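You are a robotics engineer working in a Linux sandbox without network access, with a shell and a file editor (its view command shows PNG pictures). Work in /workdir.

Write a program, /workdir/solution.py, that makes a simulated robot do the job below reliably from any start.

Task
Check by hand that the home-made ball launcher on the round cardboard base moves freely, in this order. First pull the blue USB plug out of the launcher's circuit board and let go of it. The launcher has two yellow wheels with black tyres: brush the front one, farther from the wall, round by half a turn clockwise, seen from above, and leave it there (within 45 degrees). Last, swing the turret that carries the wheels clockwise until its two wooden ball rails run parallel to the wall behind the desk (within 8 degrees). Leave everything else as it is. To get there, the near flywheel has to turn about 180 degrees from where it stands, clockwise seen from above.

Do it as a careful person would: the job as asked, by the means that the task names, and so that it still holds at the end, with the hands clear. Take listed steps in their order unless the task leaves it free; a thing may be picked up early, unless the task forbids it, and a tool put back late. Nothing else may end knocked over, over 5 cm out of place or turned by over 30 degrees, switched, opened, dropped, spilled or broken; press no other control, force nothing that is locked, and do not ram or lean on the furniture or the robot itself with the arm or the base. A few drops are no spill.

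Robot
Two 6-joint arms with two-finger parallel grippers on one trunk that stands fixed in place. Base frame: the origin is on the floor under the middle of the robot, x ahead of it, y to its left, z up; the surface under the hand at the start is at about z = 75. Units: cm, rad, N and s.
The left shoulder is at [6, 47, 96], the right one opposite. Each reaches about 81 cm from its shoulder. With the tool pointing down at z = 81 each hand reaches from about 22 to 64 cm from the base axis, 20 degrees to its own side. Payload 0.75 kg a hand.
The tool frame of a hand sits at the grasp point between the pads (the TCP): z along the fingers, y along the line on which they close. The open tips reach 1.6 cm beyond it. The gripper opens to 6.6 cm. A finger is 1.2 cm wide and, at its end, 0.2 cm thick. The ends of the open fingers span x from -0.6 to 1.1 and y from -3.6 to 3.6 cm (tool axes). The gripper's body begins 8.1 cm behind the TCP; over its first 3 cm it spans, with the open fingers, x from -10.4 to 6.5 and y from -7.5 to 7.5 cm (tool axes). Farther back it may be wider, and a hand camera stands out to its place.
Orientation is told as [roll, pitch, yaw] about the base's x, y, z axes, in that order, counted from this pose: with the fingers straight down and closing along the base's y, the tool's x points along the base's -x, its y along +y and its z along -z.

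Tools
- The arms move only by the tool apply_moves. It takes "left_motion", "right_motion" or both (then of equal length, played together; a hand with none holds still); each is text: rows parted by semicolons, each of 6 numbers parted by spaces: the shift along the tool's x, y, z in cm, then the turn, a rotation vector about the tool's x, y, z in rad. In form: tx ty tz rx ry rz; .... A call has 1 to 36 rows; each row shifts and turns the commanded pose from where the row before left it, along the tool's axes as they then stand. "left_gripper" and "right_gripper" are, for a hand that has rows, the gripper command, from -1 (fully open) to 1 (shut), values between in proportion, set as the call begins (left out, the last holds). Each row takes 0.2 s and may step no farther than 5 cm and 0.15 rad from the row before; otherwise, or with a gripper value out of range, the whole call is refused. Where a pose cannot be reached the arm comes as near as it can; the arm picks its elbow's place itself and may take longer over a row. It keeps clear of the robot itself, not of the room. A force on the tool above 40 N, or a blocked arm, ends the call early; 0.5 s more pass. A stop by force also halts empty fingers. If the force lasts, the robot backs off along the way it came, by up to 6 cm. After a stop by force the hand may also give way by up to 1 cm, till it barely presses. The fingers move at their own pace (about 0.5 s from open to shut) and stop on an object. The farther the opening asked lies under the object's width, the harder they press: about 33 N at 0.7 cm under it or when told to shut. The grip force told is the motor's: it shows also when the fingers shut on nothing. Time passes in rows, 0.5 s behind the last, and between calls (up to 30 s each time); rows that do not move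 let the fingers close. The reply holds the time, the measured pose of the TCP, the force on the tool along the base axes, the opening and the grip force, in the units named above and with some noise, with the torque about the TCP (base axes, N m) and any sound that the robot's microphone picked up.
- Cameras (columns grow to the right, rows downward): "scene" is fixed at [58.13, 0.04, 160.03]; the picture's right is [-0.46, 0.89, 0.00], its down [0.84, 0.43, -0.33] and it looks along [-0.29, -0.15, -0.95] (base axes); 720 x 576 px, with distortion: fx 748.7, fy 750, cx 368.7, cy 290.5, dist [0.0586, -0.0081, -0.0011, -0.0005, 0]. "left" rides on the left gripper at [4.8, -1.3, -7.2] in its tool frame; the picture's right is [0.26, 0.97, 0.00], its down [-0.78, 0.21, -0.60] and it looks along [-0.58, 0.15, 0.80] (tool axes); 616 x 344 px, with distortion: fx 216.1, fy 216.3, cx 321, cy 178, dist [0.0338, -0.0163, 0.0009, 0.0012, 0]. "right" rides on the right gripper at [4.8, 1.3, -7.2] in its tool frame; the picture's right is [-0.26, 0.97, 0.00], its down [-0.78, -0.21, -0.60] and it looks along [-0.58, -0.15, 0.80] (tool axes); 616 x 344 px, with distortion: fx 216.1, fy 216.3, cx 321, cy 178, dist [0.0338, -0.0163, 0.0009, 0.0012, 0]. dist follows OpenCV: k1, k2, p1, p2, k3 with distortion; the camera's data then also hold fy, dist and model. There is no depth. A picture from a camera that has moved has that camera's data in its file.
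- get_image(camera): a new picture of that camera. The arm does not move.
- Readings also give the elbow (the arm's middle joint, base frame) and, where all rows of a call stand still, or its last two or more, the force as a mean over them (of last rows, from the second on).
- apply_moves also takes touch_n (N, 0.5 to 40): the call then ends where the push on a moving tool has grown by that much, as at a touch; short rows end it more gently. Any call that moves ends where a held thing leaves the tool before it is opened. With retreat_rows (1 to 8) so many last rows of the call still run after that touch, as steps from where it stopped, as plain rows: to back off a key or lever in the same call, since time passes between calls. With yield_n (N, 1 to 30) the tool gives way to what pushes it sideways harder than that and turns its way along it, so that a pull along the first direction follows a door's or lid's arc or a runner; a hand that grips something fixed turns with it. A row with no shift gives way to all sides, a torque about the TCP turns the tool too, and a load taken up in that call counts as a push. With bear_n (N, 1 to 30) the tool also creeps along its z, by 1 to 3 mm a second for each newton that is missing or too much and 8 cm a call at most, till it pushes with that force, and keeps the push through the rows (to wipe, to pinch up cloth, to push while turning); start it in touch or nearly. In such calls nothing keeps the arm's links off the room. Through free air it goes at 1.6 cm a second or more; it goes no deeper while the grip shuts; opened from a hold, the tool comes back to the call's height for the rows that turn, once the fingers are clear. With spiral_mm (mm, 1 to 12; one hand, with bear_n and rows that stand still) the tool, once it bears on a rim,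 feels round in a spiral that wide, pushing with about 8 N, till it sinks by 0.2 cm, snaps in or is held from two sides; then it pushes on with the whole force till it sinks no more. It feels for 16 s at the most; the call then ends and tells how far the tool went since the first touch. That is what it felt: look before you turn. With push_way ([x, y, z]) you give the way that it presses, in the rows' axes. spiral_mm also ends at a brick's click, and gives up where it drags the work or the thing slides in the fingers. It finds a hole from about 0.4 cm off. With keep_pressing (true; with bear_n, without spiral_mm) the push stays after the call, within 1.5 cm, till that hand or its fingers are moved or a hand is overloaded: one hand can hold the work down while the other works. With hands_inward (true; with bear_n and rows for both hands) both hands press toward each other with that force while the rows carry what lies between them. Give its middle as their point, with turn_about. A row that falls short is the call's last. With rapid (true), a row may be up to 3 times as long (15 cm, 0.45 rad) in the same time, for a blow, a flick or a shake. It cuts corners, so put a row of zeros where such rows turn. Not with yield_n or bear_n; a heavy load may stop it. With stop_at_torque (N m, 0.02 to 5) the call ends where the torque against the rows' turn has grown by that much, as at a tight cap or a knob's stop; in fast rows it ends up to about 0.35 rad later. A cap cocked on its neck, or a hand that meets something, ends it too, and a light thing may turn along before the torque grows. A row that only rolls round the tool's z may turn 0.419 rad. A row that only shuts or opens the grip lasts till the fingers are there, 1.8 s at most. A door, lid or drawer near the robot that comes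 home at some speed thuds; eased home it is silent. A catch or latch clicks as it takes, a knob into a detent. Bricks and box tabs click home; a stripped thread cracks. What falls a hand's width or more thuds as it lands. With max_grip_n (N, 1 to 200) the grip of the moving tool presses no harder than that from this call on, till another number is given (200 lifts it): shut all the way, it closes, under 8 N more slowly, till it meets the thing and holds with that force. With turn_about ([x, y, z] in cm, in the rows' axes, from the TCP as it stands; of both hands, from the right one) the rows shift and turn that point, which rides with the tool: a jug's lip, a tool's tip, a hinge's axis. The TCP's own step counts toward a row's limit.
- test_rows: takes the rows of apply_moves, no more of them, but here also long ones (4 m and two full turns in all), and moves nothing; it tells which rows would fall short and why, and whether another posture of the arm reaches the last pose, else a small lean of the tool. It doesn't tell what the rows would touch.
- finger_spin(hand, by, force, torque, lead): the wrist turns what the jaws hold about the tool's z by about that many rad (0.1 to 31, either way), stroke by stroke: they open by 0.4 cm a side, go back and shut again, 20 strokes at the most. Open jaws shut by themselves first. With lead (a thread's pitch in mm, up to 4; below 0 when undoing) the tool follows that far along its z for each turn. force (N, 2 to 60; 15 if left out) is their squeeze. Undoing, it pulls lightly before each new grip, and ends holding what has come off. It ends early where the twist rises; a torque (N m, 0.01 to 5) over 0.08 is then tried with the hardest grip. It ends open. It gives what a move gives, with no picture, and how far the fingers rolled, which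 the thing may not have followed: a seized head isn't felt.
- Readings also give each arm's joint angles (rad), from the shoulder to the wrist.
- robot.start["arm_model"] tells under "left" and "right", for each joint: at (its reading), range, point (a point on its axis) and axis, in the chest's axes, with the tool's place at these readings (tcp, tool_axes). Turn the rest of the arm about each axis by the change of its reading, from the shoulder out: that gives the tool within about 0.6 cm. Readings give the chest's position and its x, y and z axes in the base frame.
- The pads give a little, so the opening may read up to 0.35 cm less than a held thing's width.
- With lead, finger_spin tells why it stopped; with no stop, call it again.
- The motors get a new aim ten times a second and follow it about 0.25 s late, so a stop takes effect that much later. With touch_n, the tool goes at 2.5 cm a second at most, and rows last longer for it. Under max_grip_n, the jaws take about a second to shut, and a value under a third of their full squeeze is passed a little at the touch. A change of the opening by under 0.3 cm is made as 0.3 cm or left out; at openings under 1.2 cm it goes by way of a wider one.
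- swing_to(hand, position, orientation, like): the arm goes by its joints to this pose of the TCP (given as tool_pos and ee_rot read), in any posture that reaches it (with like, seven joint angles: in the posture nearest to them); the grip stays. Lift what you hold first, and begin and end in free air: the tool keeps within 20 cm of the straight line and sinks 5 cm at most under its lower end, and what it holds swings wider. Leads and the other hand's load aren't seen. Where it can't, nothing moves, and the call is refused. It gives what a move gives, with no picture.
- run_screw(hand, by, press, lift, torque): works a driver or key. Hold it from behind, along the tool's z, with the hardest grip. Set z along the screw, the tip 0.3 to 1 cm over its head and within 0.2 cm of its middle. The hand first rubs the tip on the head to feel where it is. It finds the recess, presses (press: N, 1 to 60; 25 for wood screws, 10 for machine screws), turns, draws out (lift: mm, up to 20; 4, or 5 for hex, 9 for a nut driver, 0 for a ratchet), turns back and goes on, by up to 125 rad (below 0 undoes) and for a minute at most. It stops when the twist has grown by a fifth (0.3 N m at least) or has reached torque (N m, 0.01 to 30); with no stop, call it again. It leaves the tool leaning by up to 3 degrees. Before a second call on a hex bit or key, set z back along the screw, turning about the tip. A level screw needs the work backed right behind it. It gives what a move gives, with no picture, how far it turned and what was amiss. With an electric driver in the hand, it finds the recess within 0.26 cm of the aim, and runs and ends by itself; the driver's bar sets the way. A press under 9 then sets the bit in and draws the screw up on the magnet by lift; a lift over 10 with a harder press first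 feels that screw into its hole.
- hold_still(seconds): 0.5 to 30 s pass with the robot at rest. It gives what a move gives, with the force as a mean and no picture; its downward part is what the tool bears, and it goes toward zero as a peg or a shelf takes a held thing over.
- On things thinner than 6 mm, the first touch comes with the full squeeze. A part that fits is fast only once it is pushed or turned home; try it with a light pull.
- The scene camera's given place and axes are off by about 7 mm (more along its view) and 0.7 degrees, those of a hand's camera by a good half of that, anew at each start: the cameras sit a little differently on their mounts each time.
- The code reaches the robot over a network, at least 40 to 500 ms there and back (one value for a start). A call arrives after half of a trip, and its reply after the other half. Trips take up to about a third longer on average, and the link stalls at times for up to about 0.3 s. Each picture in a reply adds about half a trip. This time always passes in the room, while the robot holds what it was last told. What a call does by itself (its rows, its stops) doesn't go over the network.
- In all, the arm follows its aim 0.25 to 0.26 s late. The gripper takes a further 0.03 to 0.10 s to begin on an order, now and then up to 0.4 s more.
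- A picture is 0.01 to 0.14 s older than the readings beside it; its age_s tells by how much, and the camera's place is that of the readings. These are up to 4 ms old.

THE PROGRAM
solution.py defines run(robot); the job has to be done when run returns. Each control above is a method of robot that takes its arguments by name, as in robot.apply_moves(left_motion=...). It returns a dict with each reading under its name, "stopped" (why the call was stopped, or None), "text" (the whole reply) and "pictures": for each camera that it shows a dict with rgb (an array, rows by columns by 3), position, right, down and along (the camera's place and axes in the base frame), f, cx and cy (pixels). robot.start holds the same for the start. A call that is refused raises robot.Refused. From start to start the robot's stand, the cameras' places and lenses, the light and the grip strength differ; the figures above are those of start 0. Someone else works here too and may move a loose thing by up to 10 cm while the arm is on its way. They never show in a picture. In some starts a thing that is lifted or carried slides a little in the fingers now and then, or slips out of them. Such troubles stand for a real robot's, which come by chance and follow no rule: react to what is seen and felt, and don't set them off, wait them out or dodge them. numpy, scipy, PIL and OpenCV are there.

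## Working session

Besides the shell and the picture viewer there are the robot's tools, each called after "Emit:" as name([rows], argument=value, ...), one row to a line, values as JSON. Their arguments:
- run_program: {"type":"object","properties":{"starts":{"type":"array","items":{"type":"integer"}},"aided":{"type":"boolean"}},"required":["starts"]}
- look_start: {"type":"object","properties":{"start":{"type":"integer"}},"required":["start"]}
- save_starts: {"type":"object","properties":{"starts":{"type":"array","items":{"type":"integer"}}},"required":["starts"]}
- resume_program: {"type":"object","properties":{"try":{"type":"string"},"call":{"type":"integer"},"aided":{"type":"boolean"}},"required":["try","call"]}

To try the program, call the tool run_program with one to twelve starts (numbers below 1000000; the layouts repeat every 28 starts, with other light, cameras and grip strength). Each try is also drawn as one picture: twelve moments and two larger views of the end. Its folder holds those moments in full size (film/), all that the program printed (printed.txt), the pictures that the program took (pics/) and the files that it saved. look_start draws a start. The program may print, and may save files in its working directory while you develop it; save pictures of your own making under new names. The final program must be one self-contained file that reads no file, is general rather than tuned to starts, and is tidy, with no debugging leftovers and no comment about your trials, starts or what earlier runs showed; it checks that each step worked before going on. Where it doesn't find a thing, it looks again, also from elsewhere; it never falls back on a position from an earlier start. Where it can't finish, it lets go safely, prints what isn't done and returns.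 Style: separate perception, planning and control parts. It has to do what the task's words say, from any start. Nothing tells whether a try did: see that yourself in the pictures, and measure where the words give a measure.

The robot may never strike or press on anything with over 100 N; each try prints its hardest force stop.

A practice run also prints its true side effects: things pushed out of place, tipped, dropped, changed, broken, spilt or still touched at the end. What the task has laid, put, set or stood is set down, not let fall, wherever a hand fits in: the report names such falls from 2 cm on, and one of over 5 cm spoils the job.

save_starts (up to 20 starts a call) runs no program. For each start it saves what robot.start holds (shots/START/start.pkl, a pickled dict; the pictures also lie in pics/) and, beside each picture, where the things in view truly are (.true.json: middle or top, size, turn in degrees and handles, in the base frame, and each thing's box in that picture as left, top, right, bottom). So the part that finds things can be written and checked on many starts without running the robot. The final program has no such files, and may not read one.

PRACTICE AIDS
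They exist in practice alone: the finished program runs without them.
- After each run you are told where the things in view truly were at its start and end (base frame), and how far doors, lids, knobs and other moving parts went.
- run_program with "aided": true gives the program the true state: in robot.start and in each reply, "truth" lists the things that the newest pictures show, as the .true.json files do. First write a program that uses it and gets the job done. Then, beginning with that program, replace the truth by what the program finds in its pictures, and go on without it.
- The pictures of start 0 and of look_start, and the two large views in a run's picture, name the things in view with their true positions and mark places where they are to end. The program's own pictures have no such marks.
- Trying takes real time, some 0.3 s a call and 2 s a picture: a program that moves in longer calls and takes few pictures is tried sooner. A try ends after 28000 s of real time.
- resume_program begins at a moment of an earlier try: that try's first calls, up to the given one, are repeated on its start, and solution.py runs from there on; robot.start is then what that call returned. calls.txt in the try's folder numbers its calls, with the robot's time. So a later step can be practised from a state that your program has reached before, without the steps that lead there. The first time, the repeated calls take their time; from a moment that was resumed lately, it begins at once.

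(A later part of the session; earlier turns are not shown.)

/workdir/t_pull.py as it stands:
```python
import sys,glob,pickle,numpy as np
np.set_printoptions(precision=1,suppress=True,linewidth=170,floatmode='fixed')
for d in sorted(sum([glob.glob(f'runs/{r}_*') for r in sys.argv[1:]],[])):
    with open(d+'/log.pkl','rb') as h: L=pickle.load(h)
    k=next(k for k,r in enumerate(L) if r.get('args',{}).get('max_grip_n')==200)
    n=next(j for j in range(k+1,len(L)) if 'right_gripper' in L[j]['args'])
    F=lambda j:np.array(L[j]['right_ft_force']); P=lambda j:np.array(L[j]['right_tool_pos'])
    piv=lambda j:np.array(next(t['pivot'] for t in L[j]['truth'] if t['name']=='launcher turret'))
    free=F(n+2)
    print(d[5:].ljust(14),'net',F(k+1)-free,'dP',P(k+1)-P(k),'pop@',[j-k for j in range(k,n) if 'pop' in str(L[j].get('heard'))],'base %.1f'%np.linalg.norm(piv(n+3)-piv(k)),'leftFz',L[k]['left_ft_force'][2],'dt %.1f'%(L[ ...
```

```bash
cd /workdir && sed -n 1,520p src/final.py
```

```text
"""Unplug the ball launcher, brush its near flywheel round by half a turn and swing its turret.

The launcher stands loose, so the left hand holds its cardboard base down while the right hand
pulls the plug. Everything is found from the two yellow wheel rims and the plug's blue body.
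Lengths are in cm, angles in rad and forces in N.
"""
from contextlib import suppress
from dataclasses import dataclass, replace

import cv2
import numpy as np
from scipy.ndimage import map_coordinates
from scipy.optimize import least_squares
from scipy.spatial.transform import Rotation

DEG = np.pi / 180
UP = np.array([0.0, 0.0, 1.0])

# The launcher's shape. Heights count from the top of the near wheel. Turret axes: from the
# turret's pivot, x from the near wheel to the far one. Base axes: x along the plug, inward.
RIM_RADIUS = 2.53
SPOKES = 5
NEAR_WHEEL = np.array([-7.06, -0.47, 0.0])      # turret axes
WHEEL_TO_WHEEL = np.array([10.5, 0.0, 0.2])     # turret axes
CROSSBAR = np.array([-7.9, -9.07, -3.25])       # turret axes: free end of the rails' crossbar
PLUG = np.array([-9.3, -8.8, -14.65])           # base axes: middle of the seated plug
PLUG_TOP = 0.55                                 # over its middle
BARE_CARDBOARD = np.array([-8.6, 7.0, -15.65])  # base axes: left of the motor driver
TURRET_TRAVEL = 30 * DEG

# The gripper's shape, in tool axes.
FINGERTIP = np.array([-0.47, 0.0, 1.25])        # lowest corner of the shut, tilted fingers
FINGER_END_Z = 1.44
# Outline of the finger nearer to the camera and of the other: x of the end's upper corner,
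# slope of the edge behind it, x of the lower corner, slope of the edge behind that.
FINGER_OUTLINES = ((0.89, 0.23, -0.14, -0.13), (0.88, 0.10, -0.05, -0.23))
OPEN, ROUND_CROSSBAR, AJAR, SHUT = -1.0, -0.2, 0.05, 1.0


class Failure(Exception):
    """A step could not be done."""


def wrap(angle, period=2 * np.pi):
    return (angle + period / 2) % period - period / 2


def turn(vector):
    return cv2.Rodrigues(np.asarray(vector, float))[0]


def turn_vector(matrix):
    return Rotation.from_matrix(matrix).as_rotvec()


def ahead(heading):
    return np.array([np.cos(heading), np.sin(heading), 0.0])


def bearing(vector):
    return np.arctan2(vector[1], vector[0])


# ------------------------------------------------------------------------------------------
# Perception
# ------------------------------------------------------------------------------------------

@dataclass
class View:
    """A picture with its lens and the pose of its camera."""
    rgb: np.ndarray
    lens: np.ndarray
    distortion: np.ndarray
    origin: np.ndarray
    axes: np.ndarray

    @classmethod
    def of(cls, picture):
        lens = np.array([[picture["f"], 0, picture["cx"]],
                         [0, picture.get("fy", picture["f"]), picture["cy"]], [0, 0, 1.0]])
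        return cls(np.asarray(picture["rgb"]), lens, np.array(picture.get("dist", [0] * 5), float),
                   np.array(picture["position"], float),
                   np.array([picture["right"], picture["down"], picture["along"]], float).T)

    def moved(self, position, rotation):
        return replace(self, origin=position + rotation @ self.origin, axes=rotation @ self.axes)

    def rays(self, pixels):
        pixels = np.asarray(pixels, float).reshape(-1, 1, 2)
        flat = cv2.undistortPoints(pixels, self.lens, self.distortion)[:, 0]
        return np.c_[flat, np.ones(len(flat))] @ self.axes.T

    def on_level(self, pixels, height):
        rays = self.rays(pixels)
        return self.origin + rays * (height - self.origin[2]) / np.minimum(rays[:, 2:], -1e-3)

    def project(self, points):
        local = (np.asarray(points, float) - self.origin) @ self.axes
        x, y = np.moveaxis(local[..., :2] / np.maximum(local[..., 2:], 1e-3), -1, 0)
        k1, k2, p1, p2, k3 = self.distortion
        r2 = np.minimum(x * x + y * y, 3.5)
        gain = 1 + r2 * (k1 + r2 * (k2 + r2 * k3))
        bent = np.stack([x * gain + 2 * p1 * x * y + p2 * (r2 + 2 * x * x),
                         y * gain + 2 * p2 * x * y + p1 * (r2 + 2 * y * y)], -1)
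        return bent * np.diag(self.lens)[:2] + self.lens[:2, 2]

    def sample(self, layer, points, outside=np.nan):
        pixels = self.project(points)
        return map_coordinates(layer, [pixels[..., 1], pixels[..., 0]], order=1, cval=outside)

    def channels(self):
        return np.moveaxis(cv2.GaussianBlur(self.rgb.astype(np.float32), (0, 0), 0.7), -1, 0)


@dataclass
class Rim:
    """A yellow wheel rim: its centre in space and the pixels of its outer edge."""
    centre: np.ndarray
    edge: np.ndarray


def yellow_layers(view):
    """How strongly yellow each pixel is, and whether it has the wheels' colour."""
    red, green, blue = view.channels()
    strength = np.minimum(red, green) - blue
    mask = (strength > 0.42 * np.maximum(red, green) + 6) & (green > 0.62 * red) & (green < 1.15 * red)
    return strength, mask.astype(np.float32)


def rings(centre, radii, count=72):
    angles = np.arange(count) * 2 * np.pi / count
    return centre + np.multiply.outer(radii, np.c_[np.cos(angles), np.sin(angles), 0 * angles])


def outer_circle(points):
    """The circle through three of these points that most of the others lie on."""
    a, b, c = points[np.random.default_rng(0).integers(len(points), size=(3, 300))]
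    sides = np.stack([b - a, c - a], 1)
    sums = np.stack([(b * b - a * a).sum(1), (c * c - a * a).sum(1)], 1) / 2
    centres = (np.linalg.pinv(sides) @ sums[..., None])[..., 0]
    radii = np.linalg.norm(a - centres, axis=1) + 1e-9
    off = np.linalg.norm(points - centres[:, None], axis=2) / radii[:, None] - 1
    votes = (abs(off) < 0.05).sum(1) - 0.3 * (off > 0.1).sum(1)
    best = np.argmax(votes * (radii < 0.8 * np.ptp(points, axis=0).max()))
    return centres[best], radii[best]


def trace_rim(view, strength, mask, centre):
    """Follow the edge between rim and tyre round a rough centre; the size gives the range."""
    for _ in range(2):
        spokes = rings(centre, np.linspace(0.75, 1.25, 51) * RIM_RADIUS).swapaxes(0, 1)
        edge = []
        for points, level, yellow in zip(spokes, view.sample(strength, spokes), view.sample(mask, spokes)):
            inside = np.flatnonzero(yellow > 0.5)
            if len(inside) < 3 or inside[-1] > 46 or np.isnan(level).any():
                continue
            first = max(inside[-1] - 18, 0)
            peak = first + level[first:inside[-1] + 1].argmax()
            half = (level[peak] + level[peak:].min()) / 2
            past = peak + np.argmax(level[peak:] < half)
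            if past > peak:
                share = (level[past - 1] - half) / (level[past - 1] - level[past])
                edge.append(points[past - 1] + share * (points[past] - points[past - 1]))
        if len(edge) < 25:
            return None
        edge = np.array(edge)
        fit = least_squares(lambda c: np.linalg.norm(edge[:, :2] - c[:2], axis=1) - c[2],
                            [*centre[:2], RIM_RADIUS], loss="cauchy", f_scale=0.05)
        edge = edge[abs(fit.fun) < 0.17]
        centre = view.origin + (np.r_[fit.x[:2], centre[2]] - view.origin) * RIM_RADIUS / fit.x[2]
    return Rim(centre, view.project(edge)) if len(edge) >= 30 else None


def find_rims(view):
    """All level yellow rims with a dark tyre round them."""
    strength, mask = yellow_layers(view)
    grey = view.rgb.mean(2)
    blobs = cv2.morphologyEx(mask.astype(np.uint8), cv2.MORPH_CLOSE, np.ones((3, 3), np.uint8))
    rims = []
    for outline in cv2.findContours(blobs, cv2.RETR_EXTERNAL, cv2.CHAIN_APPROX_NONE)[0]:
        if cv2.contourArea(cv2.convexHull(outline)) < 250:
            continue
        rays = view.rays(outline)
        if (rays[:, 2] > -0.15 * np.linalg.norm(rays, axis=1)).any():
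            continue
        middle, radius = outer_circle(rays[:, :2] / -rays[:, 2:])
        rim = trace_rim(view, strength, mask, view.origin + np.r_[middle, -1] * RIM_RADIUS / radius)
        if rim is None:
            continue
        face = rings(rim.centre, [0.3, 0.8, 2.35])
        tyre = np.nanmedian(view.sample(grey, rings(rim.centre, [2.9])))
        if (tyre < 0.75 * np.nanpercentile(view.sample(grey, face), 70)
                and np.nanmean(view.sample(mask, face)) > 0.4):
            rims.append(rim)
    return rims


def nearest_rim(views):
    return min((rim for view in views for rim in find_rims(view)), key=lambda rim: rim.centre[0], default=None)


def find_wheels(view, expected=None):
    """The near and the far wheel, or None for either. Seen alone, a wheel counts as the near one
    only where that is expected."""
    rims = sorted(find_rims(view), key=lambda rim: rim.centre[0])
    for index, near in enumerate(rims):
        for far in rims[index + 1:]:
            apart = far.centre - near.centre
            if abs(np.hypot(*apart[:2]) - WHEEL_TO_WHEEL[0]) < 2.5 and abs(apart[2]) < 4:
                return near, far
    close = [rim for rim in rims if expected is not None and np.hypot(*(rim.centre - expected)[:2]) < 5]
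    return (close[0] if close else None), None


def at_height(view, rim, height):
    """The rim's centre where its height is known better than its size tells."""
    return view.on_level(view.project(rim.centre), height)[0]


def wheel_line(view, near, far):
    """The bearing from the near wheel to the far one."""
    return bearing(at_height(view, far, near.centre[2] + WHEEL_TO_WHEEL[2]) - near.centre)


def spoke_phase(view, centre):
    """The bearing of the wheel's spokes, known up to their spacing; None if they don't show."""
    yellow = view.sample(yellow_layers(view)[0], rings(centre - 0.2 * UP, [1.3, 1.5, 1.7, 1.9], 120), 0.0)
    waves = np.fft.rfft(yellow.mean(0))
    if abs(waves[SPOKES]) < 0.4 * np.linalg.norm(waves[1:]):
        return None
    return -np.angle(waves[SPOKES]) / SPOKES


def find_plug(view, guess, heading, reach):
    """The middle of the plug within reach of a guess and at its height, or None."""
    cell = 0.05
    red, green, blue = view.channels()
    blueness = np.clip(((blue - np.maximum(red, green)) / (blue + 15) - 0.08) / 0.15, 0, 1)
    along, across = np.meshgrid(np.arange(-2.2, 2.61, cell), np.arange(-1.3, 1.31, cell), indexing="ij")
    body = (along > -1.0) & (along < 1.4) & (abs(across) < 0.65)
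    sleeve = (along <= -1.0) & (abs(across) < 0.35)
    around = ~body & (along > -1.0) | (abs(across) > 0.7)
    template = (body + 0.5 * sleeve - 0.6 * around) / body.sum()
    x, y = np.meshgrid(np.arange(-2.2 - reach, 2.61 + reach, cell),
                       np.arange(-1.3 - reach, 1.31 + reach, cell), indexing="ij")
    axes = turn(heading * UP)
    patch = view.sample(blueness, guess + np.stack([x, y, 0 * x + PLUG_TOP], -1) @ axes.T, 0.0)
    match = cv2.matchTemplate(patch.astype(np.float32), template.astype(np.float32), cv2.TM_CCORR)
    match = cv2.GaussianBlur(match, (0, 0), 2)
    best = np.unravel_index(match.argmax(), match.shape)
    if match[best] < 0.25:
        return None
    return guess + axes @ np.r_[np.array(best) * cell - reach, 0]


def wall_normal(views, wheel):
    """The bearing square to the wall, from the long level edges behind the launcher, or None."""
    bearings, weights = [], []
    for view in views:
        grey = cv2.cvtColor(view.rgb, cv2.COLOR_RGB2GRAY)
        lines = cv2.createLineSegmentDetector().detect(grey)[0]
        for ends in [] if lines is None else lines.reshape(-1, 2, 2):
            length = np.linalg.norm(ends[1] - ends[0])
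            rays = view.rays(ends)
            if length < 30 or (rays[:, 2] > -0.3 * np.linalg.norm(rays, axis=1)).any():
                continue
            a, b = view.on_level(ends, wheel[2] + BARE_CARDBOARD[2])
            normal = wrap(bearing(b - a) - np.pi / 2, np.pi)
            if min(a[0], b[0]) > wheel[0] + 20 and abs(normal) < 30 * DEG:
                bearings.append(normal)
                weights.append(length)
    bearings, weights = np.array(bearings), np.array(weights)
    if not len(bearings):
        return None
    agree = abs(bearings[:, None] - bearings) < 1.5 * DEG
    best = agree[np.argmax(agree @ weights)]
    return np.average(bearings[best], weights=weights[best]) if weights[best].sum() > 200 else None


def finger_edges(half_opening, camera_side):
    """Points along the three edges that outline each open finger, in tool axes."""
    steps = np.linspace(0.15, 1, 24)[:, None]
    edges = []
    for side, (upper_x, upper_slope, lower_x, lower_slope) in zip((camera_side, -camera_side), FINGER_OUTLINES):
        upper = np.array([upper_x, half_opening, FINGER_END_Z])
        lower = np.array([lower_x, half_opening + 0.03, FINGER_END_Z])
        edges += [points * [1, side, 1] for points in (
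            upper + steps * 2.2 * np.array([upper_slope, 0.35, -1]),
            lower + steps * 4.5 * np.array([lower_slope, 0, -1]),
            upper + (steps - 0.075) * (lower - upper))]
    return np.array(edges)


def camera_mount_shift(views, half_opening):
    """How far a hand camera sits from its stated place, from the outline of the open fingers.
    The views are in tool axes."""
    edges = finger_edges(half_opening, np.sign(views[0].origin[1]))
    slopes = []
    for view in views:
        image = cv2.GaussianBlur(np.log(view.rgb.astype(np.float32) + 20), (0, 0), 1.0)
        slopes.append([cv2.Sobel(image, cv2.CV_32F, *order) / 8 for order in ((1, 0), (0, 1))])
    best = np.zeros(3)
    for step, counts in ((0.15, (7, 7, 14)), (0.05, (3, 3, 4)), (0.015, (3, 3, 3))):
        grid = np.stack(np.meshgrid(*[np.arange(-n, n + 1) * step for n in counts]), -1).reshape(-1, 3)
        shifts = best + grid @ views[0].axes.T
        pixels = views[0].project(edges - shifts[:, None, None]).astype(np.float32)
        way = pixels[:, :, -1:] - pixels[:, :, :1]
        score = 0
        for pair in slopes:
            du, dv = [cv2.remap(slope, pixels.reshape(len(shifts), -1, 2), None, cv2.INTER_LINEAR)
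                      .reshape(*pixels.shape[:-1], 3) for slope in pair]
            across = ((du * way[..., 1:] - dv * way[..., :1]) ** 2).sum(-1)
            along = ((du * way[..., :1] + dv * way[..., 1:]) ** 2).sum(-1)
            score = score + ((across - along) / (across + along + 0.04 ** 2)).mean(2) @ ([1, 1, 0.3] * 2)
        best = shifts[np.argmax(score)]
    return best


def fit_joint_offsets(arm, shots, expected):
    """The joint offsets under which all shots show the wheels level and in one place.
    Gives the offsets, the near wheel and the wheel line, or None if the shots don't agree."""
    offsets, centre, line = arm.offsets, expected, None
    for _ in range(2):
        seen = []
        for shot in shots:
            view = arm.view(shot, offsets)
            near, far = find_wheels(view, centre)
            if near:
                seen.append((shot, near, far))
                centre = near.centre
                line = wheel_line(view, near, far) if far else line
        if len(seen) < 3:
            return None

        def misfit(x):
            errors = [x[:6] / JOINT_OFFSET_SPREAD, x[9:10], x[10:] / 0.12]
            for (shot, *rims), slack in zip(seen, x[10:].reshape(-1, 3)):
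                view = arm.view(shot, x[:6])
                for rim, place in zip(rims, (0, turn(x[9] * UP) @ WHEEL_TO_WHEEL)):
                    if rim:
                        middle = x[6:9] + slack + place
                        radii = np.linalg.norm(view.on_level(rim.edge, middle[2]) - middle, axis=1)
                        errors.append(np.arcsinh((radii - RIM_RADIUS) / 0.08) * 0.7)
            return np.concatenate(errors)

        x = least_squares(misfit, np.r_[offsets, centre, line or 0, np.zeros(3 * len(seen))],
                          x_scale="jac", max_nfev=40).x
        offsets, centre, line = x[:6], x[6:9], None if line is None else x[9]
    return (offsets, centre, line) if line is not None and abs(x[10:]).max() < 0.4 else None


# ------------------------------------------------------------------------------------------
# Planning
# ------------------------------------------------------------------------------------------

STROKE_RADIUS = 2.35


def attitude(tilt, yaw=0.0, spin=np.pi):
    """Tool axes with the fingers tilted forward from straight down; the usual spin puts the
    camera on top."""
    return turn(yaw * UP) @ turn([0, -tilt, 0]) @ np.diag([-1.0, 1.0, -1.0]) @ turn(spin * UP)


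@dataclass
class Turret:
    """Where the near wheel's top is, and the bearing from it to the far wheel."""
    wheel: np.ndarray
    line: float

    @property
    def pivot(self):
        return self.wheel - turn(self.line * UP) @ NEAR_WHEEL

    def swung(self, angle):
        return Turret(self.pivot + turn((self.line + angle) * UP) @ NEAR_WHEEL, self.line + angle)

    def on_base(self, point, heading):
        return self.pivot + turn(heading * UP) @ point

    def heading_of_base(self, seated_plug):
        return wrap(bearing(seated_plug - self.pivot) - bearing(PLUG))


def turning_over(start, side):
    """From fingers down to camera on top, drawn back from the desk."""
    place = np.array([min(start[0], 29.0), side * 20.0, 103.0])
    return [(np.r_[place[:2], start[2]], attitude(0, 0, 0)), (place, attitude(30 * DEG, 0, 0)),
            (place, attitude(50 * DEG, 0, side * np.pi / 2)), (place, attitude(62 * DEG, -side * 15 * DEG))]


def parking(wheel, side):
    return wheel + [-17, side * 18, 8], attitude(62 * DEG, -side * 15 * DEG)


def search_poses(side):
    """Views over the desk from high up in front of it."""
    return [(np.array([29.0, side * y, 110.0]), attitude(72 * DEG, -side * yaw * DEG))
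            for y, yaw in ((20, 15), (8, 15), (8, -15))]


def survey_poses(wheel, side):
    """Views of the wheels from the side, from high up and from the front, all well clear of them."""
    return [(wheel + [x, side * y, z], attitude(tilt * DEG, -side * yaw * DEG))
            for x, y, z, tilt, yaw in ((-11, 9, 7, 72, 10), (-7, 4, 15, 55, 15), (-10, 1, 7, 60, 5))]


def wheel_view_poses(wheel, side):
    """Views of both wheels between the open fingers and past the feed tube, the best one first."""
    yaw = (10 - side * 5) * DEG
    return [(wheel + turn(yaw * UP) @ [x, side * y, z], attitude(60 * DEG, yaw))
            for x, y, z in ((-4.6, 1.9, 6), (-6.3, 0.4, 9), (-9, 2.8, 14))]


def lane_pose(wheel, side):
    """A hand between the robot's body and the launcher, where it can sink and rise freely."""
    return wheel + [-10.5, 2 + side * 8, 5], attitude(60 * DEG, -side * 5 * DEG)


def way_home(wheel, side):
    return [lane_pose(wheel, side), parking(wheel, side)]


def plug_pose(plug, heading, back=0.0, up=0.0):
    """The right hand round the plug's body, or back from there and above it."""
    return plug + turn(heading * UP) @ [-0.8 - back, 0, 0.35 + up], attitude(58 * DEG, heading)


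def tip_pose(point, axes):
    return point - axes @ FINGERTIP, axes


def hold_pose(spot, heading, back=0.0, up=0.0):
    """The left fingertips on the cardboard, or back from there and above it."""
    yaw = heading - 8 * DEG
    return tip_pose(spot + turn(yaw * UP) @ [-back, 0, up], attitude(60 * DEG, yaw))


def stroke_start(turret, angle):
    """Where a clockwise stroke over the wheel's face begins. Halfway, its push points away from
    the turret's pivot, so that the turret stays."""
    outward = turret.wheel - turret.pivot
    middle = bearing(outward) + np.arccos(-STROKE_RADIUS / np.linalg.norm(outward))
    return turret.wheel + turn((middle + angle / 2) * UP) @ [STROKE_RADIUS, 0, 0]


def stroke_points(turret, start, angle, swing):
    """The path of a point on the wheel as that turns clockwise and the turret swings."""
    return [turret.swung(share * swing).wheel + turn(-share * angle * UP) @ (start - turret.wheel)
            for share in np.arange(1, 7) / 6]


def stroke_attitudes(side):
    """The steepest first: only the fingers' very ends have grip, their flanks slide. The left
    hand comes straighter from the front, to stay off the feed tube."""
    return [attitude(tilt * DEG, (9 - side * 23) * DEG) for tilt in (30, 33, 36, 38)]


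def crossbar_pose(turret, up=0.0):
    """The right hand round the free end of the crossbar, or above it."""
    axes = turn(turret.line * UP)
    return turret.pivot + axes @ (CROSSBAR + [-0.3 * up, 0, 0.3 + up]), attitude(48 * DEG, turret.line)


# ------------------------------------------------------------------------------------------
# Control
# ------------------------------------------------------------------------------------------

JOINTS = [0, 1, 3, 4, 5, 6]
JOINT_OFFSET_SPREAD = np.array([1.2, 1.2, 1.2, 3, 3, 3]) * DEG
FRICTION_LEAD = np.array([0.003, 0.020, 0.008, 0.003, 0.004, 0.004])
JOINT_STIFFNESS = np.array([450.0, 220.0, 265.0, 80.0, 300.0, 40.0])    # N m / rad
TIP_STIFFNESS = 8.0     # N / cm, upward


class Arm:
    """One arm with its camera and the turret as that sees it. Poses are corrected for the joint
    offsets, and each soft joint is aimed ahead of its goal by as much as its friction was last
    seen to hold it back."""

    def __init__(self, robot, name):
        self.robot, self.name, self.side = robot, name, 1 if name == "left" else -1
        self.reply = robot.start
        self.model = {key: np.array(robot.start["arm_model"][name][key], float)
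                      for key in ("at", "range", "point", "axis", "tcp", "tool_axes")}
        self.offsets, self.mount_shift = np.zeros(6), np.zeros(3)
        self.aim = self.joints
        self.leads = np.array([-FRICTION_LEAD, FRICTION_LEAD])
        self.way_out = []
        self.turret = None

    def read(self, what):
        return self.reply[f"{self.name}_{what}"]

    @property
    def joints(self):
        return np.array(self.read("joint angles"))[JOINTS]

    @property
    def pose(self):
        return self.forward(self.joints + self.offsets)

    @property
    def tip(self):
        position, axes = self.pose
        return position + axes @ FINGERTIP

    def forward(self, joints):
        model, rotation = self.model, np.eye(3)
        position = np.array(self.robot.start["chest position"], float)
        for index, angle in zip(JOINTS, joints):
            axis, point = model["axis"][index], model["point"][index]
            step = turn(axis / np.linalg.norm(axis) * (angle - model["at"][index]))
            position, rotation = position + rotation @ (point - step @ point), rotation @ step
        return position + rotation @ model["tcp"], rotation @ model["tool_axes"].T

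    def inverse(self, position, rotation, near):
        def miss(joints):
            place, axes = self.forward(joints + self.offsets)
```

```bash
cd /workdir && sed -n 520,940p src/final.py; cat dump.py
```

```text
            place, axes = self.forward(joints + self.offsets)
            return np.r_[place - position, 14 * (axes - rotation).ravel()]

        low, high = self.model["range"][JOINTS].T + [[0.04], [-0.04]]
        return least_squares(miss, np.clip(near, low + 1e-3, high - 1e-3), bounds=(low, high),
                             method="dogbox", xtol=1e-5).x

    def bend(self, pose):
        """How far the elbow is still bent at this pose; zero if it is out of reach."""
        joints = self.inverse(*pose, self.joints)
        return joints[2] * (np.linalg.norm(self.forward(joints + self.offsets)[0] - pose[0]) < 0.05)

    def shoot(self):
        """A picture in tool axes, with the joint angles at which it was taken."""
        view = View.of(self.robot.get_image(camera=self.name)["pictures"][self.name])
        axes = Rotation.from_euler("xyz", self.read("ee_rot")).as_matrix() @ np.diag([-1.0, 1.0, -1.0])
        return view.moved(-axes.T @ self.read("tool_pos"), axes.T), self.joints

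    def view(self, shot, offsets=None):
        view, joints = shot
        position, rotation = self.forward(joints + (self.offsets if offsets is None else offsets))
        return view.moved(position + rotation @ self.mount_shift, rotation)

    def look(self):
        return self.view(self.shoot())

    def play(self, aims, grip=None, **options):
        """Run through these joint aims, one row each where the robot allows that. Tells whether
        the robot took them all as they were."""
        rows, ends, taken = [], [], True
        for start, end in zip([self.aim] + aims, aims):
            (a, axes_a), (b, axes_b) = self.forward(start), self.forward(end)
            spin = turn_vector(axes_a.T @ axes_b)
            count = 1 + int(max(np.linalg.norm(b - a) / 4.5, np.linalg.norm(spin) / 0.14))
            for k in range(count):
                rows.append(np.r_[(axes_a @ turn(spin * k / count)).T @ (b - a), spin] / count)
                ends.append(start + (end - start) * (k + 1) / count)
        if grip is not None:
            options[f"{self.name}_gripper"] = grip
        for first in range(0, len(rows), 36):
            motion = ";".join(" ".join(f"{value:.5f}" for value in row) for row in rows[first:first + 36])
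            self.reply = self.robot.apply_moves(**{f"{self.name}_motion": motion}, **options)
            if self.reply["stopped"]:
                self.aim = self.joints
                raise Failure(f"the {self.name} hand was stopped ({self.reply['stopped']})")
            self.aim = ends[first:first + 36][-1]
            if "out of reach" in self.reply["text"]:
                self.aim, taken = self.joints + np.clip(self.aim - self.joints, *self.leads), False
        return taken

    def joint_path(self, poses, step):
        path, (position, rotation) = [self.joints], self.pose
        for index, (goal, axes) in enumerate(poses, 1):
            spin = turn_vector(rotation.T @ axes)
            count = 1 + int(max(np.linalg.norm(goal - position) / step, np.linalg.norm(spin) / 0.12))
            shares = np.arange(1, count + 1) / count
            if index == len(poses) and step > 1:
                shares = np.r_[shares[:-1], 1 - np.array([0.45, 0.15, 0]) / count]
            for share in shares:
                path.append(self.inverse(position + share * (goal - position),
                                         rotation @ turn(share * spin), path[-1]))
            position, rotation = goal, axes

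    def move(self, *poses, step=3.0, grip=None, load=None):
        """Go through these poses by steps of this length. With a load (N, downward) the hand
        is in touch with something."""
        path = self.joint_path(poses, step)
        push = np.zeros(6) if load is None else self.push(load)
        lead, aims = np.clip(self.aim - path[0], *self.leads), []
        for start, end in zip(path, path[1:]):
            wanted = np.where(end - start > 2e-4, self.leads[1], np.where(end - start < -2e-4, self.leads[0], lead))
            if abs(start + wanted + push - (aims[-1] if aims else self.aim)).max() > 0.01:
                aims.append(start + wanted + push)
            aims.append(end + wanted + push)
            lead = wanted
        if self.play(aims, grip) and load is None:
            self.learn_leads(path)

    def shift(self, by):
        """Go straight on from where the hand is, in touch with something at first."""
        position, axes = self.pose
        self.move((position + by, axes), step=0.9, load=0)

    def learn_leads(self, path):
        lead = self.aim - self.joints
        for joint, way in enumerate((path[-1] > path[-2]).astype(int)):
            moved = (self.joints - path[0])[joint] * (2 * way - 1) > 0.004
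            change = lead[joint] - self.leads[way, joint]
            if moved or change * (2 * way - 1) > 0:
                self.leads[way, joint] += change
                self.leads[1 - way, joint] += change / 2
        self.leads = np.sort(self.leads, axis=0)

    def go(self, pose, within=0.3, **options):
        """Go to a pose in free air and close in on it."""
        for _ in range(3):
            self.move(pose, **options)
            miss = np.linalg.norm(self.pose[0] - pose[0])
            if miss < within:
                return
        if miss > within + 0.7:
            raise Failure(f"the {self.name} hand does not get to where it is needed")

    def push(self, force):
        """The change of the joint aims that presses straight down with this force."""
        joints = self.joints
        height = self.forward(joints)[0][2]
        levers = np.array([self.forward(joints + nudge)[0][2] - height for nudge in np.eye(6) * 1e-4]) / 1e-2
        return -force * levers / JOINT_STIFFNESS

    def lean(self, force):
        """Press down harder by this much."""
        change = self.push(force)
        self.play([self.aim + change * min(k / 4, 1) for k in range(1, 7)])

    def press(self, force):
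        """Lean down until the force reading has come to this. Tells whether it has."""
        level = self.tip[2]
        for _ in range(8):
            missing = force - self.read("ft_force")[2]
            if missing < 2.5 or level - self.tip[2] > 2:
                break
            self.lean(min(0.8 * missing, 12))
        return missing < 5

    def grip(self, command, **options):
        self.play([self.aim] * 4, command, **options)
        return self.read("gripper_width")

    def leave(self):
        """Let go of what is held and take the way out into free air."""
        if self.read("gripper_width") > 0.5 and self.read("finger_force") > 4:
            self.grip(AJAR)
        if self.way_out and np.linalg.norm(self.way_out[0][0] - self.pose[0]) < 4:
            self.move(self.way_out.pop(0), step=0.7, load=0)
        if self.way_out:
            self.move(*self.way_out)
        self.way_out = []


# ------------------------------------------------------------------------------------------
# The job
# ------------------------------------------------------------------------------------------

HOLD_FORCE = 30.0
PULL_LOAD = 8.0
BRUSH_FORCE = 6.0
PULL = 3.0
EASY_BEND = 0.85            # a straighter arm moves jerkily and misreads forces
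STROKE = 38 * DEG           # well under the spokes' spacing, so that turns can be counted
WHEEL_GOAL = 174 * DEG      # the turret's swing adds to it as seen from above
SHORT_OF_WALL = 0.5 * DEG   # the turret's end stop lies just beyond


class Job:
    """The steps and what is known so far. Each arm places things in its own corrected frame;
    the wall is in that of the right arm."""

    def __init__(self, robot):
        self.robot = robot
        self.left, self.right = Arm(robot, "left"), Arm(robot, "right")
        self.wall = self.turret_on_base = None
        self.spokes, self.turned, self.stroke = None, 0.0, 0.0

    # Looking

    def wheel_from_above(self):
        view = View.of(self.robot.get_image(camera="scene")["pictures"]["scene"])
        return view, nearest_rim([view])

    def check_in_place(self, before):
        view, rim = self.wheel_from_above()
        if before and rim and np.linalg.norm(at_height(view, rim, before.centre[2]) - before.centre) > 0.7:
            raise Failure("the launcher has been moved")

    def look_around(self, arm):
        views = []
        for pose in search_poses(arm.side):
            arm.move(pose, grip=OPEN)
            views.append(arm.look())
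        return views

    def search(self, arm, by_hand):
        """Roughly where the near wheel is."""
        rim = None if by_hand else self.wheel_from_above()[1]
        rim = rim or nearest_rim(self.look_around(arm))
        if rim is None:
            raise Failure("the launcher's wheels are not to be seen")
        return rim.centre

    def calibrate(self, arm, wheel, poses, shots):
        """Add shots from these poses and correct the arm by all of them. Tells whether they agree."""
        for pose in poses:
            arm.move(pose, grip=OPEN)
            shots.append(arm.shoot())
        arm.mount_shift = camera_mount_shift([view for view, _ in shots], arm.read("gripper_width") / 2)
        fit = fit_joint_offsets(arm, shots, wheel)
        if fit:
            arm.offsets, arm.turret = fit[0], Turret(*fit[1:])
        return fit is not None

    def survey(self, arm):
        """Find the turret, first from a distance and then from close by."""
        for by_hand in (False, True):
            wheel, shots = self.search(arm, by_hand), []
            arm.way_out = way_home(wheel, arm.side)
            found = self.calibrate(arm, wheel, survey_poses(wheel, arm.side), shots)
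            wheel = arm.turret.wheel if found else wheel + 2 * UP
            if self.calibrate(arm, wheel, wheel_view_poses(wheel, arm.side)[:1], shots):
                if arm is self.right:
                    self.wall = wall_normal([arm.view(shot) for shot in shots], arm.turret.wheel)
                return
            arm.leave()
        raise Failure(f"the {arm.name} camera does not show the wheels in one place")

    def look_at_wheels(self, arm):
        """Bring the turret and the count of the near wheel's turning up to date."""
        for _ in range(2):
            for pose in wheel_view_poses(arm.turret.wheel, arm.side):
                arm.move(pose, grip=OPEN)
                arm.way_out = way_home(arm.turret.wheel, arm.side)
                view = arm.look()
                near, far = find_wheels(view)
                phase = far and spoke_phase(view, near.centre)
                if phase is not None:
                    arm.turret = Turret(at_height(view, near, arm.turret.wheel[2]), wheel_line(view, near, far))
                    return self.count_turning(phase - arm.turret.line)
            arm.leave()
            self.survey(arm)
        raise Failure("the wheel's spokes are not to be seen")

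    def count_turning(self, spokes):
        """The spokes are all alike, so the turn is taken to lie between none and the whole stroke."""
        if self.spokes is not None:
            likely = 0.55 * self.stroke
            self.turned += likely + wrap(self.spokes - spokes - likely, 2 * np.pi / SPOKES)
        self.spokes, self.stroke = spokes, 0.0

    def look_at_wall(self):
        self.wall = wall_normal(self.look_around(self.right), self.right.turret.wheel)
        if self.wall is None:
            raise Failure("the wall is not to be seen")

    def look_at_plug(self, heading):
        """The plug's middle, seen from above its socket and then from closer by; or None."""
        arm = self.right
        seat = arm.turret.on_base(PLUG, heading)
        way_out = [plug_pose(seat, heading, 6.5, 7)] + way_home(arm.turret.wheel, arm.side)
        for up, grip in ((7, AJAR), (11, OPEN)):
            arm.go(plug_pose(seat, heading, 6.5, up), grip=grip)
            arm.way_out = list(way_out)
            plug = find_plug(arm.look(), seat - ahead(heading), heading, 3.5)
            if plug is not None:
                arm.go(plug_pose(plug, heading, 3.5, 4), grip=AJAR)
                closer = find_plug(arm.look(), plug, heading, 1.0)
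                return plug if closer is None else closer
        return None

    # Acting

    def get_ready(self):
        for arm in (self.left, self.right):
            arm.move(*turning_over(arm.pose[0], arm.side), grip=OPEN)

    def hold_base(self, seen):
        """Press the cardboard down with the left fingertips."""
        arm, turret = self.left, self.left.turret
        heading = turret.line - self.turret_on_base
        spot = turret.on_base(BARE_CARDBOARD, heading)
        way = [hold_pose(spot, heading, *away) for away in ((7.5, 7), (5, 4.5), (0.8, 2.2))]
        arm.way_out = way_home(turret.wheel, arm.side)
        arm.move(lane_pose(turret.wheel, arm.side), way[0], grip=SHUT)
        arm.way_out.insert(0, way[0])
        arm.go(way[1])
        self.check_in_place(seen)
        arm.way_out[:0] = way[2], way[1]
        arm.move(way[2], hold_pose(spot, heading, 0, 0.5), step=1.0)
        if not arm.press(HOLD_FORCE) or abs(arm.tip[2] - spot[2]) > 1.2:
            raise Failure("the left hand has no hold on the cardboard")

    def pull_plug(self, plug, heading, distance):
        """Bear down a little while pulling, which keeps this side of the base from sliding.
        Tells whether the plug was heard to come out and stayed between the fingers."""
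        arm, heard = self.right, ""
        arm.way_out.insert(0, plug_pose(plug, heading, 2, 3))
        arm.go(plug_pose(plug, heading, 0.3, 1.8), within=0.2)
        arm.go(plug_pose(plug, heading), within=0.25, step=0.7)
        if 0.8 < arm.grip(SHUT, max_grip_n=200) < 1.8:
            position, axes = arm.pose
            for share, load in ((0.6, PULL_LOAD), (1.0, 0)):
                arm.move((position - share * distance * ahead(heading) - 0.1 * UP, axes), step=0.5, load=load)
                heard += str(arm.reply.get("heard"))
        came_out = "pop" in heard and arm.read("gripper_width") > 0.8
        arm.grip(AJAR)
        arm.shift(3 * UP)
        return came_out

    def plug_gap(self, plug, heading):
        """How far the plug lies from its seat, outward."""
        return (self.right.turret.on_base(PLUG, heading) - plug) @ ahead(heading)

    def unplug(self):
        arm, seen = self.right, self.wheel_from_above()[1]
        self.survey(self.left)
        self.left.leave()
        self.survey(arm)
        arm.move(lane_pose(arm.turret.wheel, arm.side))
        self.check_in_place(seen)
        if self.turret_on_base is None:
            plug = self.look_at_plug(arm.turret.line - TURRET_TRAVEL / 2)
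            if plug is None:
                raise Failure("the plug is not to be seen")
            self.turret_on_base = arm.turret.line - arm.turret.heading_of_base(plug)
        heading = arm.turret.line - self.turret_on_base
        self.hold_base(seen)
        plug = self.look_at_plug(heading)
        if plug is None:
            raise Failure("the plug is not to be seen")
        came_out = self.pull_plug(plug, heading, np.clip(PULL - self.plug_gap(plug, heading), 1, PULL))
        plug = self.look_at_plug(heading)
        self.left.leave()
        arm.move(*arm.way_out[:-1])
        self.look_at_wheels(arm)
        if not (came_out if plug is None else self.plug_gap(plug, heading) > 0.6 * PULL):
            raise Failure("the plug has not come clear of its socket")

    def brush(self, arm, angle, swing):
        """One stroke of the shut fingertips, to turn the wheel clockwise by this angle. They end
        high enough to open without dragging the wheel back."""
        turret = arm.turret
        start, choices = stroke_start(turret, angle), stroke_attitudes(arm.side)
        axes = next((axes for axes in choices if arm.bend(tip_pose(start, axes)) > EASY_BEND), choices[-1])
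        arm.move(tip_pose(start + 3 * UP, axes), grip=SHUT)
        arm.way_out.insert(0, tip_pose(start + 3 * UP, axes))
        arm.go(tip_pose(start + 1.8 * UP, axes), within=0.4, step=0.7)
        arm.move(tip_pose(start + 0.5 * UP, axes), step=0.5)
        arm.lean(BRUSH_FORCE + TIP_STIFFNESS * np.clip(arm.tip[2] - start[2], 0, 1))
        self.stroke, points = angle, stroke_points(turret, arm.tip, angle, swing)
        arm.move(*[tip_pose(point, arm.pose[1]) for point in points], step=0.7, load=BRUSH_FORCE)
        arm.go(tip_pose(points[-1] + 4 * UP, axes), within=0.7, step=0.9)

    def turn_wheel(self):
        """Stroke by stroke, with the arm that has to stretch less; each stroke also leads the
        turret back to where it stood."""
        idle, arm = sorted((self.left, self.right), key=lambda arm: arm.bend(
            tip_pose(stroke_start(arm.turret, STROKE), stroke_attitudes(arm.side)[-1])))
        idle.leave()
        self.look_at_wheels(arm)
        line = arm.turret.line
        for _ in range(10):
            if abs(WHEEL_GOAL - self.turned) < 10 * DEG:
                return
            self.brush(arm, np.clip(WHEEL_GOAL - self.turned, -STROKE, STROKE),
                       np.clip(line - arm.turret.line, -3 * DEG, 3 * DEG))
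            self.look_at_wheels(arm)
        if abs(WHEEL_GOAL - self.turned) > 25 * DEG:
            raise Failure(f"the wheel has turned by {self.turned / DEG:.0f} degrees")

    def swing(self, angle):
        """Take the crossbar's free end and lead it round the pivot by this angle."""
        arm, turret = self.right, self.right.turret
        arm.move(crossbar_pose(turret, 7), grip=ROUND_CROSSBAR)
        arm.way_out.insert(0, crossbar_pose(turret, 7))
        arm.go(crossbar_pose(turret, 2.5))
        arm.go(crossbar_pose(turret), within=0.3, step=0.7)
        if 1.2 < arm.grip(SHUT, max_grip_n=10) < 2.6:
            arm.turret = turret.swung(angle)
            arm.move(*[crossbar_pose(turret.swung(a)) for a in np.linspace(0, angle, 9)[1:]], step=0.7, load=0)
        arm.grip(ROUND_CROSSBAR)
        arm.shift(3 * UP)
        arm.move(crossbar_pose(arm.turret, 8))

    def swing_turret(self):
        arm = self.right
        self.left.leave()
        if self.wall is None:
            self.look_at_wall()
        self.look_at_wheels(arm)
        for _ in range(3):
            angle = wrap(self.wall + SHORT_OF_WALL - arm.turret.line)
            if abs(angle) < 2.5 * DEG:
                return
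            self.swing(angle)
            self.look_at_wheels(arm)
        if abs(wrap(self.wall - arm.turret.line)) > 5 * DEG:
            raise Failure("the rails do not stay parallel to the wall")

    def clear_hands(self):
        for arm in (self.right, self.left):
            for _ in range(2):
                with suppress(Failure, self.robot.Refused):
                    arm.leave()


def run(robot):
    job = Job(robot)
    steps = [("turn the hands to the launcher", job.get_ready), ("pull the USB plug", job.unplug),
             ("turn the front wheel", job.turn_wheel), ("swing the turret", job.swing_turret)]
    failures = 0
    while steps and failures < 5:
        name, step = steps[0]
        try:
            step()
            steps.pop(0)
        except (Failure, robot.Refused) as trouble:
            failures += 1
            print(f"Could not {name}: {trouble}.")
            job.clear_hands()
    job.clear_hands()
    if steps:
        print("Not done: " + ", ".join(name for name, _ in steps) + ".")
    else:
        print(f"Done: the plug is out, the wheel has turned by {job.turned / DEG:.0f} degrees and the rails "
              f"lie {abs(wrap(job.right.turret.line - job.wall)) / DEG:.0f} degrees off the wall's line.")
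import sys
from tools import *
np.set_printoptions(precision=2,suppress=True,linewidth=200)
run,a,b=sys.argv[1],int(sys.argv[2]),int(sys.argv[3])
L=log(run)
for k,r in enumerate(L):
    if not a<=k<=b: continue
    A=r.get('args',{}); T={t['name']:t for t in r.get('truth') or []}
    t=[T.get(n,{}).get(f) for n,f in(('near flywheel','now'),('launcher turret','now'),('launcher turret','pivot'),('usb plug','centre'))]
    h='left' if 'left_motion' in A else 'right' if 'right_motion' in A else None
    if h: print(k,r['time'],h[0],A[h+'_motion'].count(';')+1,np.array(r[h+'_tool_pos']),'F',np.array(r[h+'_ft_force']),'w',r[h+'_gripper_width'],r['stopped'] or '',t)
    else: print(k,A.get('camera'),t)
```

```bash
cd /workdir && ls runs/038_start49 runs/040_start49 runs/041_start49 && sed -n 1,75p runs/038_start49/calls.txt | cut -c1-220; cat runs/040_start49/printed.txt | cut -c1-250 | head -40;  cat runs/041_start49/printed.txt | cut -c1-250 | head -40; cat solution.py
```

```text
runs/038_start49:
calls.txt
film
film.png
pics
printed.txt
solution.py

runs/040_start49:
calls.txt
film
film.png
pics
printed.txt
solution.py

runs/041_start49:
calls.txt
film
film.png
pics
printed.txt
solution.py
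1 8.0 s apply_moves
2 10.8 s apply_moves
3 19.0 s apply_moves
4 21.6 s apply_moves
5 21.9 s get_image
6 22.4 s get_image
7 25.2 s apply_moves
8 25.5 s get_image
9 28.3 s apply_moves
10 28.6 s get_image
11 30.9 s apply_moves
12 31.2 s get_image
13 33.9 s apply_moves
14 34.2 s get_image
15 38.4 s apply_moves
16 38.7 s get_image
17 42.1 s apply_moves
18 42.3 s get_image
19 45.1 s apply_moves
20 45.4 s get_image
21 47.7 s apply_moves
22 48.0 s get_image
23 50.9 s apply_moves
24 51.2 s get_image
25 54.3 s apply_moves
26 54.6 s get_image
27 57.4 s apply_moves
28 58.8 s apply_moves
29 59.1 s get_image
30 60.8 s apply_moves
31 61.1 s get_image
32 65.1 s apply_moves
33 66.9 s apply_moves
34 68.5 s apply_moves
35 68.8 s get_image
36 71.4 s apply_moves
37 73.4 s apply_moves
38 75.3 s apply_moves
39 77.2 s apply_moves
40 77.4 s get_image
41 79.4 s apply_moves
42 79.7 s get_image
43 81.4 s apply_moves
44 82.8 s apply_moves
45 84.6 s apply_moves
46 86.5 s apply_moves
47 88.3 s apply_moves
48 94.7 s apply_moves
49 96.3 s apply_moves
50 97.9 s apply_moves
51 98.2 s get_image
52 100.2 s apply_moves
53 100.4 s get_image
54 102.4 s apply_moves
55 107.0 s apply_moves
56 110.3 s apply_moves
57 112.3 s apply_moves
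58 112.6 s get_image
59 115.8 s apply_moves
60 116.0 s get_image
61 116.5 s get_image
62 118.9 s apply_moves
63 119.2 s get_image
64 121.9 s apply_moves
65 122.2 s get_image
66 124.5 s apply_moves
67 124.8 s get_image
68 127.6 s apply_moves
69 127.9 s get_image
70 131.8 s apply_moves
71 132.1 s get_image
72 134.5 s apply_moves
73 134.8 s get_image
74 137.3 s apply_moves
75 137.6 s get_image
time: 88.3 | left_tool_pos: [51.17, 13.2, 77.03] | left_ee_rot: [-0.148, 1.119, 2.807] | left_ft_force: [-1.4, 2.4, 25.2] | left_wrist_torque: [-0.08, -0.23, -0.18] | left_gripper_width: 0.0 | left_finger_force: 19.8 | left_joint angles: [0.843, 0.83
time: 94.7 | left_tool_pos: [51.18, 13.22, 77.02] | left_ee_rot: [-0.148, 1.119, 2.807] | left_ft_force: [-1.6, 2.4, 25.5] | left_mean force: [-2.31, 2.08, 25.92] | left_wrist_torque: [-0.07, -0.2, -0.03] | left_gripper_width: 0.0 | left_finger_force
def run(robot):
    s=robot.start
    print(s['text'][:700].replace('\n',' | '))
    for c in('right','left'): r=robot.get_image(camera=c)
```

```bash
cd /workdir && python t_pull.py 025 026 027 028 037 039 2>&1 | tail -40
```

```text
025_start4     net [ 5.1 -0.1  6.7] dP [-1.4 -0.3 -0.1] pop@ [1] base 0.0 leftFz 27.9 dt 1.6
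025_start5     net [5.3 1.1 9.6] dP [-1.4 -0.3 -0.3] pop@ [1] base 0.0 leftFz 28.6 dt 1.6
025_start6     net [3.1 0.3 9.4] dP [-1.3 -0.3 -0.3] pop@ [1] base 0.0 leftFz 30.5 dt 1.6
025_start7     net [ 3.4 -2.5  5.6] dP [-1.6 -0.1 -0.3] pop@ [1] base 0.0 leftFz 29.9 dt 1.4
025_start8     net [ 2.5 -2.6  4.3] dP [-1.3 -0.0 -0.2] pop@ [1] base 0.0 leftFz 28.7 dt 1.4
026_start10    net [3.8 2.5 4.8] dP [-1.5 -0.3 -0.2] pop@ [1] base 0.0 leftFz 30.8 dt 1.6
026_start11    net [ 3.2 -2.4  4.3] dP [-1.4 -0.1 -0.2] pop@ [1] base 0.0 leftFz 28.8 dt 1.4
026_start12    net [ 2.0 -0.2  4.4] dP [-1.6 -0.2 -0.3] pop@ [1] base 0.0 leftFz 29.2 dt 1.6
026_start13    net [5.0 3.2 5.3] dP [-1.4 -0.1 -0.3] pop@ [1] base 0.0 leftFz 28.0 dt 1.7
026_start14    net [3.8 1.0 8.4] dP [-1.5 -0.2 -0.2] pop@ [1] base 0.0 leftFz 30.9 dt 1.4
026_start15    net [ 4.8 -0.1  4.8] dP [-1.4 -0.3 -0.2] pop@ [1] base 0.0 leftFz 27.9 dt 1.5
026_start16    net [2.1 0.1 8.6] dP [-1.4 -0.2 -0.3] pop@ [1] base 0.0 leftFz 28.5 dt 1.4
026_start17    net [ 3.8 -1.8  4.7] dP [-1.2 -0.1 -0.1] pop@ [1] base 0.0 leftFz 31.7 dt 1.6
026_start18    net [ 1.8 -3.2  4.2] dP [-1.4 -0.2 -0.2] pop@ [1] base 0.0 leftFz 28.0 dt 1.5
026_start19    net [ 5.2 -0.6  6.6] dP [-1.4 -0.3 -0.0] pop@ [1] base 0.0 leftFz 28.1 dt 1.9
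026_start20    net [3.6 0.4 3.5] dP [-1.4 -0.2 -0.2] pop@ [1] base 0.0 leftFz 30.2 dt 1.5
026_start9     net [ 3.3 -0.7  4.2] dP [-1.5 -0.3 -0.3] pop@ [1] base 0.0 leftFz 29.2 dt 1.4
027_start0     net [-10.8 -24.6  10.4] dP [0.1 0.1 0.0] pop@ [] base 0.0 leftFz 31.8 dt 2.0
027_start2     net [ -5.8 -18.0   4.4] dP [ 0.1 -0.2  0.1] pop@ [] base 0.0 leftFz 26.9 dt 2.2
Traceback (most recent call last):
  File "/workdir/t_pull.py", line 5, in <module>
    k=next(k for k,r in enumerate(L) if r.get('args',{}).get('max_grip_n')==200)
StopIteration
```

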